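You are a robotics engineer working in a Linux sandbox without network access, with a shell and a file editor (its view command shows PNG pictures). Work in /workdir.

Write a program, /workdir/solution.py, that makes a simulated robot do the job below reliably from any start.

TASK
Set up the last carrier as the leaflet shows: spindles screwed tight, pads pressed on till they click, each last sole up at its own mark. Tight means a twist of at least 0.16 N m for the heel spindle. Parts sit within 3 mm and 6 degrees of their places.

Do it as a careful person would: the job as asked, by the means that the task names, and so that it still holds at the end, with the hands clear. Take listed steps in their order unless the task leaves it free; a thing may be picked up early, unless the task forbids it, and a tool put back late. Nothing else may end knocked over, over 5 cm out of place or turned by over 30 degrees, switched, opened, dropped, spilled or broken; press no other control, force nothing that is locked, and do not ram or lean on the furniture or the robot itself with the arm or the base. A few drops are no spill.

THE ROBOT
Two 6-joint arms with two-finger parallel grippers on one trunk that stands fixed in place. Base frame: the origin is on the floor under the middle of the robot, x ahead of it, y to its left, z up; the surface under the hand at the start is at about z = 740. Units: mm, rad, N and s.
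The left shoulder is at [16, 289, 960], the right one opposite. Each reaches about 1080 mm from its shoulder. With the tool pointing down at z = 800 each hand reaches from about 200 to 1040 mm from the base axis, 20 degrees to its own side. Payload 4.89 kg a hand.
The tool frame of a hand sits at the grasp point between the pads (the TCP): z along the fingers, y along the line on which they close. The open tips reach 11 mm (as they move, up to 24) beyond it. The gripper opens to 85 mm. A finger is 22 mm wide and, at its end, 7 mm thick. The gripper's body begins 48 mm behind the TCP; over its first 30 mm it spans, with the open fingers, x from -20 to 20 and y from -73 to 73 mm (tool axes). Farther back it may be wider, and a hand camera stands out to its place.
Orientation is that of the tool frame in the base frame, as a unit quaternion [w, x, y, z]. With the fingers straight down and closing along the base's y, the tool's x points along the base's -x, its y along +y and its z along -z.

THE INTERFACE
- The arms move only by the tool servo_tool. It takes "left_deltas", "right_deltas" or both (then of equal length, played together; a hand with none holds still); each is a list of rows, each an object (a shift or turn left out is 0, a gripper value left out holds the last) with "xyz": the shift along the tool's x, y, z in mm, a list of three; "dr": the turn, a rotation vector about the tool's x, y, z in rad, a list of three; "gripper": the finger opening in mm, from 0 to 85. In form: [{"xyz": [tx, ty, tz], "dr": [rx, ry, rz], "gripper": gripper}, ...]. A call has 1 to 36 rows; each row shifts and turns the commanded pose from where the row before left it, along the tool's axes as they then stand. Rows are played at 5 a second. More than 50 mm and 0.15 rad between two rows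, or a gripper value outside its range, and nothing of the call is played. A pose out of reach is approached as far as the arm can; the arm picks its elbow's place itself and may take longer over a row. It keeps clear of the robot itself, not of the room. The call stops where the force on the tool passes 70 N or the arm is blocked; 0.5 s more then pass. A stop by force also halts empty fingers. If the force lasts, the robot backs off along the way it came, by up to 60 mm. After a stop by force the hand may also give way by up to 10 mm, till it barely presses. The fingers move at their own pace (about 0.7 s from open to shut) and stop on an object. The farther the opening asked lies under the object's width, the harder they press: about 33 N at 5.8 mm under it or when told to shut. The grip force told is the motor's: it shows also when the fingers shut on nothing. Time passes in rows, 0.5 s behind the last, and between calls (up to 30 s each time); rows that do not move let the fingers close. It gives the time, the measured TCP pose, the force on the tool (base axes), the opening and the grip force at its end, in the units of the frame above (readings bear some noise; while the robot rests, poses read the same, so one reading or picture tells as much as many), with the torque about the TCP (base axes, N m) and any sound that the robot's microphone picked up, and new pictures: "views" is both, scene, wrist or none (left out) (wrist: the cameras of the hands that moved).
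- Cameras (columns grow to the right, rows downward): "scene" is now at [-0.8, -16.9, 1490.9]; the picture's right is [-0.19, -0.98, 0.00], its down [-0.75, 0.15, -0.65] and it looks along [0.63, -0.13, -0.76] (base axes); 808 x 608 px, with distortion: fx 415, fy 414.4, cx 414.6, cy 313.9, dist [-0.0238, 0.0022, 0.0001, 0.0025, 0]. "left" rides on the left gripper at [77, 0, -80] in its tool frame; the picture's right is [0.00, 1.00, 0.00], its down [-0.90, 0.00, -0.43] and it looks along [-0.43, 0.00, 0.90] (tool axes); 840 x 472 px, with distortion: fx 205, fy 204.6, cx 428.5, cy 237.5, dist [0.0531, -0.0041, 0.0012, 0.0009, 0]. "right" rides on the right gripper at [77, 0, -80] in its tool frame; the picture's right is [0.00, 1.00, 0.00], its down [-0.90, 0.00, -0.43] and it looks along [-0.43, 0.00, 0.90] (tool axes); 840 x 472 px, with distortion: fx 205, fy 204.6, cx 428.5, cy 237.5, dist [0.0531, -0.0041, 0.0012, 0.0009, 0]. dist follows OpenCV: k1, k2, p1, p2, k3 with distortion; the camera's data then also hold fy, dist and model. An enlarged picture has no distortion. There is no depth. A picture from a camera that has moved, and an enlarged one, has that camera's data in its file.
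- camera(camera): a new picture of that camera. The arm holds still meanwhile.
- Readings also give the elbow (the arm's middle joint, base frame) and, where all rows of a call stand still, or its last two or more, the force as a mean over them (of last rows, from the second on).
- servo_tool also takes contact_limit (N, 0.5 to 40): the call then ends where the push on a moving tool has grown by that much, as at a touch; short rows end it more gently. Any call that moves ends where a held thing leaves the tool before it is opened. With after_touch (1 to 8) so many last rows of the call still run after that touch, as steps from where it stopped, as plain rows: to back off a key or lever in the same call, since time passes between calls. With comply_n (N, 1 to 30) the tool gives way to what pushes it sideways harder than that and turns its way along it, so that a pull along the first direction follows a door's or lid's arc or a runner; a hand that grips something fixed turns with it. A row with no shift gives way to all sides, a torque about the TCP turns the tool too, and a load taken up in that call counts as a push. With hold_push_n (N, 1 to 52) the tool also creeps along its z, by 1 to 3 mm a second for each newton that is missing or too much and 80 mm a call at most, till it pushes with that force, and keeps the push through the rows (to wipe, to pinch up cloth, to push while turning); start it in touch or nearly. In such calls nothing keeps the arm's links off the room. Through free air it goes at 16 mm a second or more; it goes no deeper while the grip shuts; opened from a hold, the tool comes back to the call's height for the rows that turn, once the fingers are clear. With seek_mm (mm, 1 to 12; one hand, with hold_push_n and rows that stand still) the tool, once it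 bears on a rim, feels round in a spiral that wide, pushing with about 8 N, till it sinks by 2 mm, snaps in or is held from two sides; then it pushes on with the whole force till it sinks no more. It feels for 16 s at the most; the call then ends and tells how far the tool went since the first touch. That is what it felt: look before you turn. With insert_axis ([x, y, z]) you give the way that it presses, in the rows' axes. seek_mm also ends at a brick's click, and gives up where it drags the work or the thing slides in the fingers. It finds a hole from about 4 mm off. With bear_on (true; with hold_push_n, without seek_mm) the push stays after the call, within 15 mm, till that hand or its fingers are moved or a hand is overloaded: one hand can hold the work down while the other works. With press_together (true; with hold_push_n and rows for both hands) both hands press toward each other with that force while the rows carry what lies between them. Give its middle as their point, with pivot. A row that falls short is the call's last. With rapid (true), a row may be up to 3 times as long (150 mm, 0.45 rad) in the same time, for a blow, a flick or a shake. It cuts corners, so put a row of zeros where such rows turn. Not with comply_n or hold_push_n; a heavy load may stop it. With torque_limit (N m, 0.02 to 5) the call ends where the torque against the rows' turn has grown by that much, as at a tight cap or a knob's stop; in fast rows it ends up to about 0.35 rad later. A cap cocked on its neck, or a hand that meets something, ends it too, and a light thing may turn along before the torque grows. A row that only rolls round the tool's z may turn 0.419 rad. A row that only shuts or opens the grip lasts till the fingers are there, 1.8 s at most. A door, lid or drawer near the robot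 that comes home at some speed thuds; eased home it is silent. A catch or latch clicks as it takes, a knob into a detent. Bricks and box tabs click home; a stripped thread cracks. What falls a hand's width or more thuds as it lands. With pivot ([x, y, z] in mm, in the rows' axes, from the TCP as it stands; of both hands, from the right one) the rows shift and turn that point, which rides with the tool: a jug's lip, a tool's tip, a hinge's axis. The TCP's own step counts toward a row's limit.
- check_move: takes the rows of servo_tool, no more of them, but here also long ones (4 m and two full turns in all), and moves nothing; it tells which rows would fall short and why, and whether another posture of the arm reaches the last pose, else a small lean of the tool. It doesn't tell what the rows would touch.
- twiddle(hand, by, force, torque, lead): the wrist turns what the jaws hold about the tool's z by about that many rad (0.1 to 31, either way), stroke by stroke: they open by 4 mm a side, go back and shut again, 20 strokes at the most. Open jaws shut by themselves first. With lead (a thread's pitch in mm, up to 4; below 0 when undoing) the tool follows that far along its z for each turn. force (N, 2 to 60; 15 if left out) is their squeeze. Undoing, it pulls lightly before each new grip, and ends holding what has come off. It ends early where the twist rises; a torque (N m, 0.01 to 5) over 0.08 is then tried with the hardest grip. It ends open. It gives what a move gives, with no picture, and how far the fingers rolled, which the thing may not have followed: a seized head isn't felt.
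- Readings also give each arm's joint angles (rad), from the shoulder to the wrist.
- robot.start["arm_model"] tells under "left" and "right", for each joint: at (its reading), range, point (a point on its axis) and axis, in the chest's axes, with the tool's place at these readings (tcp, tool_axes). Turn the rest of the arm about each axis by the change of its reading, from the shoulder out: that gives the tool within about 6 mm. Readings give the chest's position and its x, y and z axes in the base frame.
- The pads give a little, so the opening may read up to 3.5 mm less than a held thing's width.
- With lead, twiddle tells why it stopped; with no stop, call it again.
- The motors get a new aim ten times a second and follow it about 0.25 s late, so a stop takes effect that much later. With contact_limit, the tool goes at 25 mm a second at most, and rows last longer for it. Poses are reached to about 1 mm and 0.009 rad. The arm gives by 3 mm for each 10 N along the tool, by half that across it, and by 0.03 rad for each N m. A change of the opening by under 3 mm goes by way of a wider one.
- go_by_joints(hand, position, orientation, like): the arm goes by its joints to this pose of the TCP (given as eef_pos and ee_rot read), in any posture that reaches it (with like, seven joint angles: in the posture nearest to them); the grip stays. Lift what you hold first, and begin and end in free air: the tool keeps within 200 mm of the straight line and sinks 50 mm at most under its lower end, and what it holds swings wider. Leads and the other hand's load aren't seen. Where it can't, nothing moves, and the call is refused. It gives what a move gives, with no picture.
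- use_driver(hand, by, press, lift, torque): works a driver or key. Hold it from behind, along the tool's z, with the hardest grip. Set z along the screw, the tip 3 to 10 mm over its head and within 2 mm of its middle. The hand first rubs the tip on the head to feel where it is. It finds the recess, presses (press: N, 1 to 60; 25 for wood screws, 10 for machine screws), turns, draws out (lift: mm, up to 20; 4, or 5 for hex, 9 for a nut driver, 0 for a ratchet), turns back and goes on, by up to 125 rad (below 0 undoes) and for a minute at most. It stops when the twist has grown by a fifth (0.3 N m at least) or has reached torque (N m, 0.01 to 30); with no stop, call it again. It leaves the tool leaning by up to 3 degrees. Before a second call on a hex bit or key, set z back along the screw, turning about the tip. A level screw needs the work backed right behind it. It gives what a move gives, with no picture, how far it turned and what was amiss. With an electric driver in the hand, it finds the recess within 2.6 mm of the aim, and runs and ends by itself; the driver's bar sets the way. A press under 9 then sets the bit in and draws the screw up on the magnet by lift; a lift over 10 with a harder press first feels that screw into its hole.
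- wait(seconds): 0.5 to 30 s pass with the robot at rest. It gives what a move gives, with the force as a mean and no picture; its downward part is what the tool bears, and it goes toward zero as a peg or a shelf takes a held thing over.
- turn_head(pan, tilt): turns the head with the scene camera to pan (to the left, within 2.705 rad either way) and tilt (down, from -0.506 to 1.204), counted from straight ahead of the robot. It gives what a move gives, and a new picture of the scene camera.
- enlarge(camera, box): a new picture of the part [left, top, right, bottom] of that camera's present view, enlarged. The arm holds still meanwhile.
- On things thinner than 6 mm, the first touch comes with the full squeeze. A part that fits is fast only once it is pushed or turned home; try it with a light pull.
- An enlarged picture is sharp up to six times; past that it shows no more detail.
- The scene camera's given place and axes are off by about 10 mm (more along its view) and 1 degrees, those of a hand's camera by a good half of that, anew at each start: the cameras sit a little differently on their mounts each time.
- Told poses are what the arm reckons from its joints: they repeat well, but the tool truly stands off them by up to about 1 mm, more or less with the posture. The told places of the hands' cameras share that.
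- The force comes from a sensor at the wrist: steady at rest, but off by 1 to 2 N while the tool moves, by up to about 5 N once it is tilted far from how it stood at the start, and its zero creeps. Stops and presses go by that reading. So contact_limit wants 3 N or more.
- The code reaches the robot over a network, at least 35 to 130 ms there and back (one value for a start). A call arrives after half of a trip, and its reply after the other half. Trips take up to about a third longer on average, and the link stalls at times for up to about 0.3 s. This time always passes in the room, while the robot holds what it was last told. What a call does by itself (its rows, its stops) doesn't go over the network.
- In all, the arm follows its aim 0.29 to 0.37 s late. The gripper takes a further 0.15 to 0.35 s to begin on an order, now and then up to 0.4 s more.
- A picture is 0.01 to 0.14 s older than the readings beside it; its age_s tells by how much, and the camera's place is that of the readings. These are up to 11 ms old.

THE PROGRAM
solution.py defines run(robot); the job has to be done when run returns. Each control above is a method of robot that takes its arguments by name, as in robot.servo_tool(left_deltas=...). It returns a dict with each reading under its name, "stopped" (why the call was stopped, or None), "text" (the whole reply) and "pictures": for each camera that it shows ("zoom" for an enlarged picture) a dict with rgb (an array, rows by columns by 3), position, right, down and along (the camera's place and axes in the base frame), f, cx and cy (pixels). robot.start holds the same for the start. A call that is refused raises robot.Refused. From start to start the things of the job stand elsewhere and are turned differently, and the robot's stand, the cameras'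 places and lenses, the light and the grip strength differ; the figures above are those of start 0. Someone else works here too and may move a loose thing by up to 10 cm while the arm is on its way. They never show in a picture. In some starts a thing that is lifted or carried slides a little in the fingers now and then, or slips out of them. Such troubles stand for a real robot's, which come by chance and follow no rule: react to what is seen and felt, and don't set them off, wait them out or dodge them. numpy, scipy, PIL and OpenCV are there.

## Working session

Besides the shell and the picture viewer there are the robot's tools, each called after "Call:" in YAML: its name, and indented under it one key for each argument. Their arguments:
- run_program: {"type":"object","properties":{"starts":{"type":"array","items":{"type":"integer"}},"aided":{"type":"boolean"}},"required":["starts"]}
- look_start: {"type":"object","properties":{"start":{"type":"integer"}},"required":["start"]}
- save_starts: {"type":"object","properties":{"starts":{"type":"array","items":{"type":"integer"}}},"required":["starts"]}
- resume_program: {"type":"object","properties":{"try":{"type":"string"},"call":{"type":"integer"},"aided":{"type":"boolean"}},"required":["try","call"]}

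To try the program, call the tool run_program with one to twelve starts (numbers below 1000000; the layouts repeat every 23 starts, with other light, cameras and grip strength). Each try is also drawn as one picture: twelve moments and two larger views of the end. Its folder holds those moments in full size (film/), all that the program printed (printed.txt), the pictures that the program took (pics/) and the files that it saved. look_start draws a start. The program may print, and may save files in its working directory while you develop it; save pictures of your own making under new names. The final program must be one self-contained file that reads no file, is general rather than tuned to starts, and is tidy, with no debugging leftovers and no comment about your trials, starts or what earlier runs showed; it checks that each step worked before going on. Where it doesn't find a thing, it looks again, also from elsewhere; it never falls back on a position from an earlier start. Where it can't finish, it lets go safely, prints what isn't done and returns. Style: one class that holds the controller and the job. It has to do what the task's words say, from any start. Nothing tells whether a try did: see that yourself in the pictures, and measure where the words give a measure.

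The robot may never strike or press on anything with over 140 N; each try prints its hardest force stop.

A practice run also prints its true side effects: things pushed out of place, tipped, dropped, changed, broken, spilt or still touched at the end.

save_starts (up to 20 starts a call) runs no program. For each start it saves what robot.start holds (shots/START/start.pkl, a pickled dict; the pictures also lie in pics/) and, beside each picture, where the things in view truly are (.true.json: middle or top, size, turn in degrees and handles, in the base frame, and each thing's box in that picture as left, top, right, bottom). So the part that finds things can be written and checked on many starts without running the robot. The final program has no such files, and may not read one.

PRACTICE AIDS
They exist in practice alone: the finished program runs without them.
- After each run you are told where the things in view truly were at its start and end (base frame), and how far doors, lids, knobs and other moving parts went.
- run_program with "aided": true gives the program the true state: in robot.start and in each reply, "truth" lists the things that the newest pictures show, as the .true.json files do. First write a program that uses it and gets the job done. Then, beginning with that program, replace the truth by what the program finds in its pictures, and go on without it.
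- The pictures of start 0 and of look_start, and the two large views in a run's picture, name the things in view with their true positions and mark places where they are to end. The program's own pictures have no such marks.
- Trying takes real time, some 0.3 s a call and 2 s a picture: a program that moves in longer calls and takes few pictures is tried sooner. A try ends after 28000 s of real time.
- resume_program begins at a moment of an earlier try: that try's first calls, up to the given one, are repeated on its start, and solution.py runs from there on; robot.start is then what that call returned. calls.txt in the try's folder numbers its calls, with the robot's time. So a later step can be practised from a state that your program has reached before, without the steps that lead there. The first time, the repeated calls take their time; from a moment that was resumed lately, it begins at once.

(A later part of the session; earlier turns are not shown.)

```bash
cd /workdir && sed -n 292,315p src/p0_head.py && cat src/p4_survey*
```

```text
def tint(rgb, colour):
    """How surely each pixel has that colour, from 0 to 1."""
    hue, spread, least = TINTS[colour]
    hsv = cv2.cvtColor(np.nan_to_num(rgb).astype(np.float32).reshape(-1, 1, 3), cv2.COLOR_RGB2HSV)
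    h, s, v = np.moveaxis(hsv.reshape(rgb.shape), -1, 0)
    fits = np.minimum((spread - np.abs((h - hue + 180) % 360 - 180)) / 4, (s - least) / 0.12)
    return np.clip(np.minimum(fits, (v - 25) / 15) + 0.5, 0, 1)


def grid(low, high, step, z=0.):
    x, y = np.meshgrid(np.arange(low[0], high[0] + 1e-6, step), np.arange(low[1], high[1] + 1e-6, step))
    return np.stack([x, y, np.full_like(x, z, float)], -1)


def blobs(mask, least=1):
    """The connected parts of a mask, the largest first."""
    count, labels, stats, centres = cv2.connectedComponentsWithStats(mask.astype(np.uint8))
    found = [Record(index=i, labels=labels, area=stats[i, 4], box=stats[i, :4], centre=centres[i])
             for i in range(1, count) if stats[i, 4] >= least]
    return sorted(found, key=lambda blob: -blob.area)



    # ---------------------------------------------------------------- finding the parts

    def view_from_above(self, point, distance, span, turn=0., aside=0.):
        """Takes a free hand's camera over the point, or so far aside; turn is that of the picture's long side."""
        points, boxes = self.obstacles(), hand_boxes(85)
        for sight in np.outer([distance, distance + 80, distance + 160], [0, -0.33, 0.94]):
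            options = []
            for hand, lean, yaw, side in itertools.product(HANDS, LEANS[::2] + LEANS[3::4], AROUND[::2], {aside, -aside}):
                T = downward([0, 0, 0], yaw, lean)
                T = shifted(T, point + side * level(turn) - apply(T @ self.mount[hand], sight))
                if self.load[hand] is None and self.headroom(T, boxes) > 120:
                    cost = abs(lean) + 0.4 * abs(np.cos(yaw - turn)) + 0.15 * self.parked(hand) + self.strain(hand, T)
                    options.append((cost, hand, T))
            for cost, hand, T in sorted(options, key=lambda option: option[0]):
                if cost < np.inf and min(self.clearance([T], boxes, points), self.arm_room(hand, [T], points)) > 20:
                    self.park(OTHER[hand])
                    self.travel(hand, T, grip=85)
                    return self.look(hand, point, span)
        raise RuntimeError('no camera gets over that place')

    def bench_views(self):
        """Views that cover the bench, then further ones from other places."""
        for spots, turn in ((((-345, -10), (-330, -130), (-110, -140), (110, -140), (330, -130), (345, -10)), 0),
                            (((-380, 20), (-300, -150), (0, -60), (300, -150), (380, 20)), 0.8),
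                            (((-420, -80), (-170, 40), (0, -180), (170, 40), (420, -80)), -0.8),
                            (((-380, 150), (-120, 120), (120, 120), (380, 150)), 0)):
            yield [self.view_from_above(np.array([x, y, 0.]), 390, 660, turn) for x, y in spots]

    def grounded(self, part, view):
        """The part's pose, moved along the line of sight till it rests on the plate, the mat or the table."""
        middle = apply(part.pose, part.middle)
        ray = middle - view.pose[:3, 3]
        floor = self.floor(middle) if outside(middle, *MAT_EDGES) > 12 else max(self.floor(middle), MAT)
        height = LYING_HEIGHT if part.kind == 'last' else middle[2] - skin(part, part.pose)[:, 2].min()
        return shifted(part.pose, ray / ray[2] * (floor + height - middle[2]))

    def settle(self, part, views, reach=4.):
        """Fits a part that rests on the bench, starting from its present pose."""
        if part.kind == 'last':
            part.pose = self.grounded(part, views[-1])
            return self.fit(part, views, [15, 15, 0.3, 0.01, 0.01, 0.2], 4 * reach)
        if fallen(part):
            part.pose = self.grounded(part, views[-1])
            free = [5, 0.1, 0.1] if len(views) > 1 else [0.05, 0.001, 0.001]
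            return self.fit(part, views, [5, 5, *free, 0.15], reach)
        if part.kind != 'pad':
            return self.fit(part, views, [5, 5, 0.05, 0.001, 0.001, 0.1 if part.kind == 'tag' else 0.001], reach)
        part.pose = pose(p=apply(part.pose, part.middle) - part.middle)
        spot, best = apply(self.grounded(part, views[-1]), part.middle), None
        for lean in [np.zeros(3)] + [0.5 * level(angle) for angle in AROUND[::4]]:
            leaning = lean.any()
            part.pose = pose(rot(lean), spot - 3 * leaning * UP) @ pose(p=-part.middle)
            slack = [5, 5, 0.3, 0.15, 0.15, 0.001] if leaning else [5, 5, 0.05, 0.001, 0.001, 0.001]
            quality = self.fit(part, views, slack, reach) - 0.06 * leaning
            if best is None or quality > best[0]:
                best = quality, part.pose
            if best[0] > 0.9:
                break
        part.pose = best[1]
        if self.shows_hole(part, views[-1]):
            part.pose = part.pose @ pose(rot(np.pi * EX), 2 * part.middle)
            self.fit(part, views, [2, 2, 0.05, 0.001, 0.001, 0.001], 2)
        return best[0]

    @staticmethod
    def shows_hole(pad, view):
        """Whether the upper face of the pad has the hole in it that belongs underneath."""
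        rings = lathe([(2.5, pad.profile[-1][1]), (9, pad.profile[-1][1])])
        inner, outer = sample(view.rgb[..., 0], project(view, apply(pad.pose, rings[[0, -1]])))
        return np.percentile(inner, 40) < 0.7 * np.percentile(outer, 30)

    def explained(self, part, view):
        """Whether a known part covers the middle of this one in the view."""
        middle = apply(part.pose, part.middle)
        near = 7 * view.f / np.linalg.norm(middle - view.pose[:3, 3])
        return any(np.linalg.norm(project(view, apply(other.pose, other.edges.at)) - project(view, middle),
                                  axis=1).min() < near for other in self.resting(part))

    def rests(self, part, anyhow):
        """The ways in which a part stands at the start and, with anyhow, those in which it may have fallen."""
        if part.kind == 'last':
            yield [lying((0, 0), yaw, side) for yaw in AROUND for side in (1, -1)]
            return
        turns = AROUND[:12] - np.pi / 2 if part.kind == 'tag' else [0.]
        yield [pose(rot(yaw * UP), part.stored * UP) for yaw in turns]
        if anyhow:
            yield [pose(rot(yaw * UP) @ rot(np.pi / 2 * EX), (MAT + part.width / 2) * UP) for yaw in AROUND]

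    def sightings(self, model, view, anyhow):
        """Likely (quality, part, view) of parts like the model that the view shows and that are not yet known."""
        for rests in self.rests(model, anyhow):
            tried = []
            for T in self.scan(model, view, rests, 8. if model.kind == 'last' else 2.):
                part, middle = moved(model, T), apply(T, model.middle)
                if middle[1] > LEAFLET[1] and abs(middle[0]) < LEAFLET[0] + 40:
                    continue
                if len(tried) < 12 and all(np.linalg.norm(middle - other) > part.middle[2] + 8 for other in tried):
                    tried.append(middle)
                    if not self.explained(part, view):
                        yield self.settle(part, [view]), part, view

    def borne_out(self, part, view):
        """Whether a close view from another side agrees with the view that the part was sighted in."""
        middle, size = apply(part.pose, part.middle), np.ptp(part.rings, axis=(0, 1)).max()
        self.visited.append(middle)
        along = part.pose[:3, 2] if fallen(part) else middle - view.pose[:3, 3]
        close = self.view_from_above(middle, 210 + size / 2, 2.2 * size + 80, heading(along) + np.pi / 2, 110)
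        self.settle(part, [view, close])
        middle = apply(part.pose, part.middle)
        return (self.fit(part, [close], RIGID, 2) > 0.55 and self.has_colour(part, close)
                and middle[2] > self.floor(middle) + 0.15 * part.width)

    def discover(self, views, anyhow=False):
        """Finds lost parts in the views, the clearest first; tells whether none is left."""
        for kind, colour in (('last', 'yellow'), ('last', 'blue'), ('pad', 'red'), ('tag', 'orange'),
                             ('spindle', 'yellow'), ('post', None)):
            lost = [part for part in self.parts if part.lost and (part.kind, part.colour) == (kind, colour)]
            seen = [sighting for view in views if lost for sighting in self.sightings(lost[0], view, anyhow)]
            most = len(self.visited) + len(lost) + 3
            for quality, part, view in sorted(seen, key=lambda sighting: -sighting[0]):
                if not lost or quality < 0.5 or not self.has_colour(part, view) or self.explained(part, view):
                    continue
                middle = apply(part.pose, part.middle)
                sure = quality > (0.7 if colour else 0.85) and not fallen(part) and self.floor(middle) < 0
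                visits = sum(np.linalg.norm(middle - spot) < 10 for spot in self.visited)
                if sure or visits < 2 and len(self.visited) < most and self.borne_out(part, view):
                    vars(lost.pop(0)).update(pose=part.pose, lost=False)
        return not any(part.lost for part in self.parts)

    def read_feet(self, views):
        """Reads which last is for which foot and which mark names which; tells whether all was legible."""
        lasts = [part for part in self.parts if part.kind == 'last']
        flank = grid((-60, 0), (-15, 48), 0.5)[..., [0, 2, 1]]
        letters = [self.ink(views, apply(last.pose, flank + 18 * np.sign(last.pose[2, 1]) * EY)) for last in lasts]
        marks = []
        for x in COLUMNS:
            label = grid((x - 22, MARK_ROW - 11), (x + 22, MARK_ROW + 11), 2)
            colours = np.concatenate([sample(view.rgb, project(view, label)) for view in views])
            marks.append(Record(colour=max(LAST_SCALE, key=lambda colour: tint(colours, colour).sum()), column=x,
                                ink=self.ink(views, grid((x + 1, MARK_ROW - 12), (x + 23, MARK_ROW + 12), 0.5))))
        if None in letters + [mark.ink for mark in marks]:
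            return False
        for last, letter in zip(lasts, letters):
            last.ink = letter
        for colour, things in itertools.product(LAST_SCALE, (lasts, marks)):
            pair = sorted((thing for thing in things if thing.colour == colour), key=lambda thing: thing.ink)
            if len(pair) != 2:
                return False
            pair[0].foot, pair[1].foot = 'LR'
        for last in lasts:
            vars(last).update(vars(new_part('last', last.pose, last.colour, last.foot)))
            self.settle(last, views, 1.5)
            last.column = next(mark.column for mark in marks if (mark.colour, mark.foot) == (last.colour, last.foot))
        return True

    def survey(self, views):
        """Finds all parts, and notes the racks that they stand in."""
        for fresh in self.bench_views():
            views = views + fresh
            if self.discover(fresh) and self.read_feet(views):
                break
        else:
            raise RuntimeError('not all parts and marks were made out')
        for kind in ('spindle', 'post'):
            feet = [part.pose[:3, 3] * [1, 1, 0] for part in self.parts if part.kind == kind]
            a, b = max(itertools.combinations(feet, 2), key=lambda ends: np.linalg.norm(ends[1] - ends[0]))
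            rack = block(np.linalg.norm(b - a) / 2 + 20, 18, MAT, RACK_TOP)
            self.fixtures.append(apply(pose(rot(heading(b - a) * UP), (a + b) / 2), rack))
        self.fixtures += [apply(part.pose, block(28, 12, MAT - HOLDER_TOP, 0))
                          for part in self.parts if part.kind == 'tag']

    def review(self, view):
        """Takes those loose parts for lost that the view should show and does not."""
        for part in self.resting():
            twin_lost = any(other.lost and (other.kind, other.colour) == ('last', part.colour) for other in self.parts)
            if (not part.placed and not twin_lost and self.in_sight(view, skin(part, part.pose)).mean() > 0.9
                    and not self.explained(part, view) and self.settle(moved(part, part.pose), [view]) < 0.35):
                part.lost = True

    def search(self, part):
        """Looks for a part that is no longer where it was, near that place first."""
        part.lost, part.placed, self.visited = True, False, []
        spot = np.r_[np.clip(part.pose[:2, 3], BENCH[0] + 100, BENCH[1] - 100), 0]
        near = ([self.view_from_above(spot, 330, 600, turn, 90)] for turn in (0, 1.2))
        for views in itertools.chain(near, self.bench_views()):
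            self.review(views[0])
            if self.discover(views, anyhow=True):
                return
        if part.lost:
            raise RuntimeError(f'a {part.kind} was not found again')

    def follow_plate(self):
        """Looks whether the plate still lies where it did, and shifts all that is on it if not."""
        view = self.view_from_above(self.plate[:3, 3], 420, 760)
        plate, slack = new_part('plate', self.plate), [8, 8, 0.01, 0.001, 0.001, 0.05]
        quality = self.fit(plate, [view], slack, 8)
        if quality < 0.5:
            turns = [self.plate @ pose(rot(turn * UP)) for turn in np.linspace(-0.4, 0.4, 17)]
            for T in self.scan(plate, view, turns, 6.)[:6]:
                other = moved(plate, T)
                quality, plate = max((quality, plate), (self.fit(other, [view], slack, 10), other),
                                     key=lambda fit: fit[0])
        shift = plate.pose @ inv(self.plate)
        if quality > 0.5 and np.linalg.norm(apply(shift @ self.plate, HOLES) - apply(self.plate, HOLES), axis=1).max() > 3:
            self.plate = plate.pose
            for part in self.parts:
                if part.placed:
                    part.pose, part.seat, part.grip = shift @ part.pose, shift @ part.seat, shift @ part.grip
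```

```bash
cd /workdir && cat src/p5_parts*
```

```text
    # ---------------------------------------------------------------- picking and setting small parts

    def crowding(self, hand, poses, opening, points):
        """A cost for little room around the hand at these poses; infinite where it or the arm would touch."""
        room = self.clearance(poses, hand_boxes(opening), points)
        return np.inf if room < 1.5 or self.arm_room(hand, poses[:1], points) < 0 else 0.04 * max(0, 9 - room)

    def holds(self, hand, part):
        """The ways to grip a small part where it is, as (cost, tool pose), the best first."""
        height, ahead = part.pinch
        pinch, axis = apply(part.pose, height * UP), part.pose[:3, 0 if part.kind == 'tag' else 2]
        points, options = self.obstacles(part), []
        for lean, yaw in itertools.product(LEANS, heading(axis) + AROUND):
            T = downward(pinch, yaw, lean) @ pose(p=-ahead * UP)
            askew = abs(T[:3, 1] @ axis)
            if askew > 0.14:
                continue
            floor = min(self.headroom(T, hand_boxes(width)) for width in (part.width, part.opening))
            corner = np.array([11 * np.clip(lean / 0.4, -1, 1), 0, finger_reach(part.width) - ahead])
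            share = max(0, 2.5 - floor) / -(T[2, :3] @ corner)
            T = T @ pose(p=-share * corner)
            cost = abs(lean) + 2 * askew + self.strain(hand, T, shifted(T, (part.stub[1] + 25) * UP))
            if share < 0.75 and cost < np.inf:
                cost += self.crowding(hand, [shifted(T, rise * UP) for rise in (0, 20, 40, 60)], part.opening, points)
                options.append((cost, T))
        return sorted((option for option in options if option[0] < np.inf), key=lambda option: option[0])

    def setting(self, hand, part, in_hand, seat):
        """The best (cost, pose of the part) for setting a part that is held like this on its seat."""
        points, best = self.obstacles(part), (np.inf, None)
        for spin in [0.] if part.kind in ('tag', 'last') else AROUND:
            goal = seat @ pose(rot(spin * UP))
            T = goal @ inv(in_hand)
            if tilt(T) > 1.1 or self.headroom(T, hand_boxes(part.width)) < 0.5:
                continue
            cost = tilt(T) + self.strain(hand, T, shifted(T, (part.depth + 20) * UP))
            if cost < best[0]:
                cost += self.crowding(hand, [shifted(T, rise * UP) for rise in (0, 20, 40)], part.opening, points)
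            if cost < best[0] and part.kind == 'spindle':
                cost += 0.3 * max(0, 5.4 - self.stroke(hand, shifted(T, part.depth * UP), seat, 1, points))
            if cost < best[0]:
                best = cost, goal
        return best

    def plan(self, part, seat):
        """The (cost, hand, tool pose) of the best grip with which the part gets to its seat."""
        best = (np.inf, None, None)
        for hand in HANDS:
            tried = set()
            for cost, T in self.holds(hand, part):
                cost, in_hand = cost + 0.2 * self.parked(hand), inv(T) @ part.pose
                angle = round(20 * np.arctan2(in_hand[0, 2], -in_hand[2, 2]))
                if angle not in tried and cost < best[0]:
                    tried.add(angle)
                    best = cheapest([best, (cost + self.setting(hand, part, in_hand, seat)[0], hand, T)])
        return best

    def plan_turn(self, part, seat):
        """A way to lay a fallen or overturned part on its side so that it can be brought to its seat."""
        points, options = self.obstacles(part), []
        spots = grid((-390, -165), (390, 75), 30).reshape(-1, 3)
        spots = spots[np.abs(outside(apply(inv(self.plate), spots), -PLATE_HALF, PLATE_HALF)) > 40]
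        room = KDTree(points[points[:, 2] > 1, :2]).query(spots[:, :2])[0].clip(0, 90)
        spots = spots[np.argsort(np.linalg.norm(spots, axis=1) / 20 - room)[:5]]
        spots[:, 2] = self.floor(spots) + part.width / 2
        for hand in HANDS:
            grips = [(cost, T, inv(T) @ part.pose) for cost, T in self.holds(hand, part)]
            for cost, T, in_hand in [grip for grip in grips if abs(grip[2][0, 2]) > 0.6][:2]:
                lean = -np.arctan(in_hand[2, 2] / in_hand[0, 2])
                for spot, yaw in itertools.product(spots, AROUND[::2]):
                    B = downward(spot, yaw, lean) @ pose(p=-apply(in_hand, part.pinch[0] * UP))
                    if self.headroom(B, hand_boxes(part.width)) > 1:
                        options.append((cost + self.strain(hand, B, shifted(B, 50 * UP)), hand, T, B, B @ in_hand))
        for cost, hand, T, B, place in sorted(options, key=lambda option: option[0]):
            if (cost < np.inf and self.crowding(hand, [B, shifted(B, 30 * UP)], part.opening, points) < np.inf
                    and self.plan(moved(part, place), seat)[0] < np.inf):
                return Record(part=part, giver=hand, grip=T, place=B)
        return None

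    def hover(self, hand, T, rise, grip=None):
        """Takes the hand over the pose T, with the other arm out of the way."""
        self.park(OTHER[hand])
        over = self.raised(hand, T, T[2, 3] + rise)
        if over is None:
            raise RuntimeError(f'the {hand} arm cannot get over its goal')
        self.travel(hand, over, grip)

    def view_of(self, hand, part):
        return self.look(hand, apply(part.pose, part.middle), 2.2 * np.ptp(part.rings, axis=(0, 1)).max() + 80)

    def approach(self, hand, part, T):
        """Looks at a part from over the grip T and gives the grip as corrected; None if the part lies otherwise."""
        before, views = part.pose, []
        rise = max(75 if part.kind == 'last' else 60, 120 - T[2, 3])
        for aside in (70, 0) if fallen(part) else (0,):
            self.hover(hand, shifted(T, aside * T[:3, 1]), rise, part.opening)
            views.append(self.view_of(hand, part))
        if self.settle(part, views) < (0.55 if part.kind == 'last' else 0.45) or not self.has_colour(part, views[-1]):
            part.pose = before
            self.search(part)
            return None
        shift = apply(part.pose, part.middle) - apply(before, part.middle)
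        if np.linalg.norm(shift) > 10 or part.pose[:3, 2] @ before[:3, 2] < 0.98:
            return None
        T = shifted(T, shift) if part.kind == 'pad' or fallen(part) else part.pose @ inv(before) @ T
        self.move(hand, shifted(T, 55 * UP), shifted(T, 48 * UP), step=15)
        return T

    def pick(self, hand, part, T):
        """Grips a part with the tool at about T and lifts it; tells whether it did."""
        T = self.approach(hand, part, T)
        if T is None:
            return False
        if self.feel(hand, T, 7):
            self.rise(hand, 60)
            self.search(part)
            return False
        self.move(hand, T)
        part.in_hand = inv(self.tcp(hand)) @ part.pose
        if self.take(hand, part):
            return True
        self.fingers(hand, part.opening)
        self.rise(hand, 60)
        return False

    def take(self, hand, part):
        """Shuts the fingers on the part and lifts it out; tells whether it came along."""
        if not self.gripping(part, self.fingers(hand, max(0, part.width - 12))):
            return False
        part.source = part.pose
        self.load[hand] = part
        if part.kind != 'last':
            middle = apply(part.in_hand, part.pinch[0] * UP)
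            axis = part.in_hand[:3, 1 if part.kind == 'tag' else 2]
            square = np.cross(axis, EY) * np.sign(axis[1]) if part.kind == 'tag' else axis[1] * np.cross(EY, axis)
            part.in_hand = pose(rot(square), middle * [1, 0, 1]) @ pose(p=-middle) @ part.in_hand
        self.rise(hand, 50 if part.kind == 'last' else part.stub[1] + 25, step=8)
        return True

    @staticmethod
    def gripping(part, opening):
        low, high = (44, 74) if part.kind == 'last' else (max(part.width - 4, 2), part.width + 3)
        return low < opening < high

    def sight_load(self, hand, views, slack, slides=((0, 0),), reach=4., way=None):
        """The best (quality, pose in the tool) of the held part, fitted from these slides (along the way, turn)."""
        part, tool = self.load[hand], self.tcp(hand)
        forward = unit(np.cross(tool[:3, 1], UP if way is None else -way))
        axes = pose(np.array([forward, tool[:3, 1], np.cross(forward, tool[:3, 1])]).T, apply(tool, 12 * UP))
        fits = []
        for drop, turn in slides:
            part.pose = axes @ twist([0, 0, -drop, 0, turn, 0]) @ inv(axes) @ tool @ part.in_hand
            fits.append((self.fit(part, views, slack, reach, axes), inv(tool) @ part.pose))
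        return max(fits, key=lambda fit: fit[0])

    def require_hold(self, hand):
        if not self.gripping(self.load[hand], self.opening(hand)):
            raise RuntimeError(f'the {self.load[hand].kind} slipped out of the fingers')

    def check_hold(self, hand, view):
        """Makes sure that the hand still holds its part, and allows for a slide; tells whether it slid."""
        part = self.load[hand]
        self.require_hold(hand)
        if part.kind == 'tag':
            return False
        quality, _ = self.sight_load(hand, [view], [0.3, 1, 1.5, 0.002, 0.02, 0.002], reach=3.)
        if quality > 0.8:
            return False
        turns = (0,) if part.kind == 'pad' else (0, -0.2, 0.2)
        better, in_hand = self.sight_load(hand, [view], [0.3, 1, 3, 0.03, 0.1 if turns[-1] else 0.002, 0.002],
                                          itertools.product(range(0, 46, 5), turns))
        if max(quality, better) < 0.35 and part.kind != 'pad':
            raise RuntimeError(f'the {part.kind} is not seen in the hand')
        slide = np.linalg.norm(skin(part, in_hand) - skin(part, part.in_hand), axis=1).max()
        if better < max(0.55, quality + 0.12) or slide < 4:
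            return False
        part.in_hand = in_hand
        return True

    def relocate(self, target, view):
        """Fits a hole or a part on the plate to the view; once the plate has been checked, it may stay unseen."""
        expected = target.pose
        if self.fit(target, [view], UPRIGHT, 4) < 0.4:
            target.pose = expected
            if not self.troubles:
                raise RuntimeError(f'the {target.kind} is not seen in its place')

    def line_up(self, hand, target, seat):
        """Brings the held part just over its seat on the target; gives the tool's pose with the part seated."""
        part = self.load[hand]
        for _ in range(4):
            cost, goal = self.setting(hand, part, part.in_hand, target.pose @ seat)
            if cost == np.inf:
                raise RuntimeError(f'the {part.kind} cannot be set in as it is held')
            T = goal @ inv(part.in_hand)
            back = -50 * np.clip(0.4 + T[2, 0], 0, 1) * level(heading(T[:3, 0])) * (part.kind != 'last')
            hovers = [shifted(T, (part.depth + rise) * UP + share * back)
                      for rise in (40, 20) for share in (1, 0.5, 0)]
            self.travel(hand, max(hovers, key=lambda hover: self.reachable(hand, hover)))
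            view = self.look(hand, (goal[:3, 3] + 2 * apply(self.tcp(hand), 5 * UP)) / 3,
                             500 if part.kind == 'last' else 250)
            if self.check_hold(hand, view):
                continue
            expected = target.pose
            if part.kind not in ('tag', 'last'):
                self.relocate(target, view)
            T = shifted(T, (target.pose - expected)[:3, 3])
            self.move(hand, shifted(T, (self.tcp(hand) - T)[2, 3] * UP), step=20)
            if not self.feel(hand, shifted(T, (part.depth + 7) * UP), 6):
                return T
            drop = (self.tcp(hand) - T)[2, 3] - part.depth - 1
            part.in_hand = inv(T) @ shifted(T @ part.in_hand, -drop * UP)
            self.rise(hand, 30)
        raise RuntimeError(f'the {part.kind} does not stay put in the fingers')

    @staticmethod
    def likeliest(T, misses):
        """The pose near T at which an opening most likely is, given the places where it was missed."""
        spots = grid((-6, -6), (6, 6), 0.25).reshape(-1, 3)
        odds = np.exp(-np.linalg.norm(spots, axis=1) / 1.3)
        for miss in misses:
            odds *= 1 - 0.95 * np.exp(-(np.linalg.norm((T[:3, 3] + spots - miss)[:, :2], axis=1) / 1.1) ** 3)
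        return shifted(T, spots[odds.argmax()])

    def seek(self, hand, force, width):
        down = (-UP @ self.tcp(hand)[:3, :3]).tolist()
        self.servo(hand, [STILL] * 3, hold_push_n=force, seek_mm=width, insert_axis=down)

    def insert(self, hand, T, force, enough):
        """Lowers the held part till it is in by enough mm, feeling round where it stands on the rim."""
        part, misses, self.sounds = self.load[hand], [], ''

        def height():
            return self.tcp(hand)[2, 3] - T[2, 3]

        while len(misses) < 30:
            spot = self.likeliest(T, misses)
            over = shifted(spot, (height() + 4 if misses else part.depth + 5) * UP)
            self.move(hand, shifted(self.tcp(hand), (over - self.tcp(hand))[2, 3] * UP), over, step=4)
            self.feel(hand, shifted(spot, -3 * UP), force, step=2)
            if height() > part.depth - enough and part.kind != 'pad' and len(misses) % 8 == 0:
                self.seek(hand, 10, 6)
            self.require_hold(hand)
            if height() < part.depth - enough or self.clicked():
                return
            misses.append(self.tcp(hand)[:3, 3])
        raise RuntimeError(f'the {part.kind} does not go in')

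    def press(self, hand, T, force):
        """Pushes straight down, to a little under the height of T at the most."""
        self.feel(hand, shifted(self.tcp(hand), ((T - self.tcp(hand))[2, 3] - force / 3 - 2) * UP), force, step=2)

    def let_go(self, hand, T, placed=True):
        """Opens the fingers on a part that is now at T, and gives the part."""
        part, self.load[hand] = self.load[hand], None
        vars(part).update(pose=T, seat=T, placed=placed, hand=hand, grip=self.tcp(hand))
        self.fingers(hand, SOLE_OPENING if placed and part.kind == 'last' else part.opening)
        return part

    def lay_down(self, hand, place):
        """Lays what the hand holds on the bench and lets go of it."""
        T = place @ inv(self.load[hand].in_hand)
        self.hover(hand, T, 50)
        self.move(hand, shifted(T, 50 * UP), shifted(T, 35 * UP), step=15)
        self.require_hold(hand)
        self.feel(hand, shifted(T, -12 * UP), 5, step=3)
        self.let_go(hand, place, placed=False)
        self.rise(hand, 60)

    def seen_at(self, part, T, view):
        """Whether the view shows a part that was set near T; its pose then is the one seen."""
        last = part.kind == 'last'
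        anchor = apply(T, part.thimble if last else np.zeros(3))
        slack = [2, 2, 3, 0.03, 0.02, 0.15] if last else [2, 2, 0.05, 0.001, 0.001, 0.01]
        fits = []
        for rise, pitch in ((0, 0), (12, 0.08), (25, 0.13)) if last else ((0, 0),):
            part.pose = pose(rot(-pitch * self.plate[:3, 0]), anchor + rise * UP) @ pose(p=-anchor) @ T
            quality = self.fit(part, [view], slack, 12 if last else 3, pose(p=anchor + rise * UP))
            if np.linalg.norm((apply(part.pose @ inv(T), anchor) - anchor)[:2]) < (8 if last else 3):
                fits.append((quality, part.pose))
            if fits and fits[-1][0] > 0.85:
                break
        quality, seen = max(fits, key=lambda fit: fit[0], default=(0, T))
        found = quality > (0.55 if last else 0.45)
        part.pose = seen if found else T
        return found

    def confirm(self, part):
        """Backs away from a part that was set, and looks whether it sits on its seat."""
        hand = part.hand
        self.rise(hand, max(0, part.grip[2, 3] + 65 - self.tcp(hand)[2, 3]))
        if part.kind == 'tag':
            spot = part.seat[:3, 3] + 130 * UP
            views = (downward(spot, side * np.pi / 2, lean) for lean in LEANS for side in (1, -1))
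            self.travel(hand, min(views, key=lambda T: tilt(T) + self.strain(hand, T)))
        if not self.seen_at(part, part.seat, self.view_of(hand, part)):
            raise RuntimeError(f'the {part.kind} is not seen on its seat')

    def fetch(self, kind, seat):
        """Gets a free part of that kind into a hand that can set it on the seat, a stray one first."""
        for _ in range(8):
            for hand, part in self.load.items():
                if part is not None:
                    return hand, part
            free = [part for part in self.resting() if part.kind == kind and not part.placed]
            cost, hand, T, part = cheapest((cost + 3 * (part.source is None), hand, T, part)
                                           for part in free for cost, hand, T in [self.plan(part, seat)])
            if cost < np.inf:
                self.pick(hand, part, T)
                continue
            way = next(filter(None, (self.plan_turn(part, seat) for part in free)), None)
            if way is None:
                break
            if self.pick(way.giver, way.part, way.grip):
                self.lay_down(way.giver, way.place @ way.part.in_hand)
        raise RuntimeError(f'no {kind} can be brought there')

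    # ---------------------------------------------------------------- spindles

    def stroke(self, hand, T, seat, sense, points):
        """How far the tool can go round the seat's axis from T, clockwise for sense 1."""
        boxes = hand_boxes(KINDS['spindle'].opening)
        for angle in np.arange(0, 6.1, 0.15):
            turned = seat @ pose(rot(-sense * (angle + 0.15) * UP)) @ inv(seat) @ T
            if not self.reachable(hand, turned, margin=0.04) or self.clearance([turned], boxes, points) < 3:
                return angle
        return angle

    def turning_rows(self, hand, seat, angle, feed):
        """Rows that take the tool clockwise round the seat's axis and down by feed mm a turn."""
        T = self.tcp(hand)
        upright = T[2, 2] < -0.9995
        count = int(np.ceil(abs(angle) / (0.41 if upright else 0.14)))
        step = angle / count
        if upright:
            return [{'dr': [0, 0, step], 'xyz': [0, 0, feed * step / 2 / np.pi]}] * count
        screw = pose(rot(-step * UP), -feed * step / 2 / np.pi * UP)
        return self.rows((T, seat @ screw @ inv(seat) @ T), 50, 0.15) * count

    def engage(self, hand, T):
        """Starts the held spindle's thread, which shows in that it then resists a light pull."""
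        part = self.load[hand]
        points, misses = self.obstacles(), []
        while len(misses) < 12:
            spot = self.likeliest(T, misses)
            self.move(hand, shifted(spot, (part.depth + 4) * UP), step=4)
            free = self.force(hand)[2]
            if not self.feel(hand, shifted(spot, 4 * UP), 4, step=1.5):
                raise RuntimeError('the spindle does not meet the plate')
            seat = pose(p=apply(self.tcp(hand) @ part.in_hand, [0, 0, 0]) * [1, 1, 0])
            angle = self.stroke(hand, self.tcp(hand), seat, 1, points)
            press = {'xyz': (-1.2 * UP @ self.tcp(hand)[:3, :3]).tolist()}
            self.servo(hand, [press] + self.turning_rows(hand, seat, angle, 0.8 * PITCH))
            low = self.tcp(hand)
            self.servo(hand, [{'xyz': (1.2 * UP @ low[:3, :3]).tolist()}] * 3)
            if self.force(hand)[2] < free - 3:
                self.servo(hand, [{'xyz': (-2.4 * UP @ low[:3, :3]).tolist()}, STILL])
                return
            misses += [spot[:3, 3]] * 2
            self.move(hand, shifted(low, 6 * UP))
            self.servo(hand, self.turning_rows(hand, seat, -angle, 0) + [STILL])
        raise RuntimeError('the thread does not catch')

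    def screw_home(self, spindle):
        """Runs a started spindle down, stroke by stroke, and tightens it."""
        hand, seat, points, (height, ahead) = spindle.hand, spindle.seat, self.obstacles(spindle), spindle.pinch
        options = []
        for lean, yaw in itertools.product(LEANS[:7], AROUND):
            T = downward(seat[:3, 3] + (spindle.pose[2, 3] + height) * UP, yaw, lean) @ pose(p=-ahead * UP)
            if self.reachable(hand, T, shifted(T, 10 * UP), margin=0.04) and cheapest(options)[0] > -5.5:
                options.append((abs(lean) - self.stroke(hand, T, seat, 1, points), T))
        cost, start = cheapest(options)[:2]
        if cost > -1:
            raise RuntimeError('no room to turn the spindle')
        angle = self.stroke(hand, start, seat, 1, points)
        if max(tilt(start), tilt(self.tcp(hand))) > 0.03:
            self.rise(hand, 25)
            self.travel(hand, shifted(start, 10 * UP))
        else:
            self.wind_back(hand, seat, start)
        self.move(hand, start, step=5)
        for _ in range(int(55 / angle) + 1):
            if not self.gripping(spindle, self.fingers(hand, spindle.width - 3.5) - 1.5):
                raise RuntimeError('the spindle is not between the fingers')
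            tight = self.servo(hand, self.turning_rows(hand, seat, angle, PITCH), torque_limit=0.1)['stopped']
            sunk = min(self.wound(hand, start) / (2 * np.pi) * PITCH, spindle.pose[2, 3] + 0.5)
            start, spindle.pose = shifted(start, -sunk * UP), shifted(spindle.pose, -sunk * UP)
            self.fingers(hand, spindle.width + 9)
            self.wind_back(hand, seat, start)
            self.move(hand, start, step=5)
            if spindle.pose[2, 3] < (5 if tight else 0) and self.tighten(hand, spindle, seat):
                return self.confirm(spindle)
        raise RuntimeError('the spindle does not get tight')

    def wound(self, hand, start):
        """How far the tool has gone round clockwise from the start."""
        return (heading(start[:3, 1]) - heading(self.tcp(hand)[:3, 1]) + 0.08) % (2 * np.pi) - 0.08

    def wind_back(self, hand, seat, start):
        if self.wound(hand, start) > 0.05:
            self.servo(hand, self.turning_rows(hand, seat, -self.wound(hand, start), 0))

    def tighten(self, hand, part, seat):
        """Twists with the hardest grip, step by step; tells whether the twist came up."""
        zero = np.mean([self.servo(hand, [STILL])[hand + '_moment'][2] for _ in range(3)])
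        start = self.tcp(hand)
        self.fingers(hand, part.width - 12)
        twists = [0.]
        while len(twists) < 22 and np.mean(twists[-2:]) < 0.27:
            rows = self.turning_rows(hand, seat, 0.02 if max(twists) > 0.1 else 0.04, PITCH)
            twists.append(self.servo(hand, rows + [STILL])[hand + '_moment'][2] - zero)
            if len(twists) > 8 and max(twists) < 0.1:
                break
        self.fingers(hand, part.width + 9)
        if np.mean(sorted(twists)[-3:]) > 0.21 or np.mean(twists[-2:]) >= 0.27:
            return True
        self.move(hand, start)
        return False

    def set_spindle(self, column):
        hole = new_part('hole', self.plate @ pose(p=[column, SPINDLE_ROW, 0]))
        hand, spindle = self.fetch('spindle', hole.pose)
        self.engage(hand, self.line_up(hand, hole, np.eye(4)))
        held = self.tcp(hand) @ spindle.in_hand
        self.let_go(hand, pose(p=(hole.pose + held)[:3, 3] * [0.5, 0.5, 0]))
        spindle.pose = shifted(spindle.seat, (spindle.depth - 1) * UP)
        return spindle

    # ---------------------------------------------------------------- posts, pads and the tag

    def set_post(self, column):
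        hole = new_part('hole', self.plate @ pose(p=[column, POST_ROW, 0]))
        hand, _ = self.fetch('post', hole.pose)
        self.insert(hand, self.line_up(hand, hole, np.eye(4)), 9, 5)
        return self.let_go(hand, hole.pose)

    def placed_at(self, kind, x, y):
        for part in self.parts:
            if part.kind == kind and part.placed and np.linalg.norm((inv(self.plate) @ part.pose)[:2, 3] - [x, y]) < 20:
                return part
        raise RuntimeError(f'its {kind} is missing')

    def set_pad(self, column):
        post = self.placed_at('post', column, POST_ROW)
        shoulder = pose(p=post.profile[1][1] * UP)
        hand, _ = self.fetch('pad', post.pose @ shoulder)
        T = self.line_up(hand, post, shoulder)
        self.insert(hand, T, 10, 3)
        if not self.clicked():
            self.press(hand, T, 16)
        return self.let_go(hand, post.pose @ shoulder)

    def click_home(self, pad):
        """Presses on a pad that has not clicked yet."""
        top = apply(pad.seat, pad.profile[-1][1] * UP)
        if not self.clicked() and not self.press_on(pad.hand, top, (22, 35), lambda _: self.clicked()):
            raise RuntimeError('the pad did not click')
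        self.confirm(pad)

    def clicked(self):
        return 'click' in self.sounds or 'snap' in self.sounds

    def press_on(self, hand, point, forces, done):
        """Presses on a point with the tips of the shut fingers, harder each time, till done(tips' height)."""
        T = self.tcp(hand)
        tips = apply(T, corners(hand_boxes(0)[[0, 4]]))
        lowest = tips[tips[:, 2] < tips[:, 2].min() + 1.5].mean(0)
        T = shifted(T, point - lowest)
        self.rise(hand, max(0, T[2, 3] + 40 - self.tcp(hand)[2, 3]))
        self.move(hand, shifted(T, (self.tcp(hand) - T)[2, 3] * UP), grip=0)
        for force in forces:
            self.feel(hand, shifted(T, -20 * UP), force, step=2)
            if done((self.tcp(hand) - T)[2, 3]):
                break
        else:
            force = None
        self.rise(hand, 20)
        self.fingers(hand, 60)
        return force is not None

    def set_tag(self):
        slot = new_part('slot', self.plate @ pose(p=SLOT))
        hand, part = self.fetch('tag', shifted(slot.pose, SLOT_TOP * UP))
        T = self.line_up(hand, slot, pose(p=[0, SLOT_RIM, SLOT_TOP]))
        if self.feel(hand, shifted(T, (part.depth - 4) * UP), 4, step=2):
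            T = shifted(T, ((self.tcp(hand) - T)[2, 3] - part.depth) * UP)
        self.insert(hand, shifted(T, -SLOT_RIM * slot.pose[:3, 1]), 6, 5)
        return self.let_go(hand, shifted(slot.pose, SLOT_TOP * UP))
```

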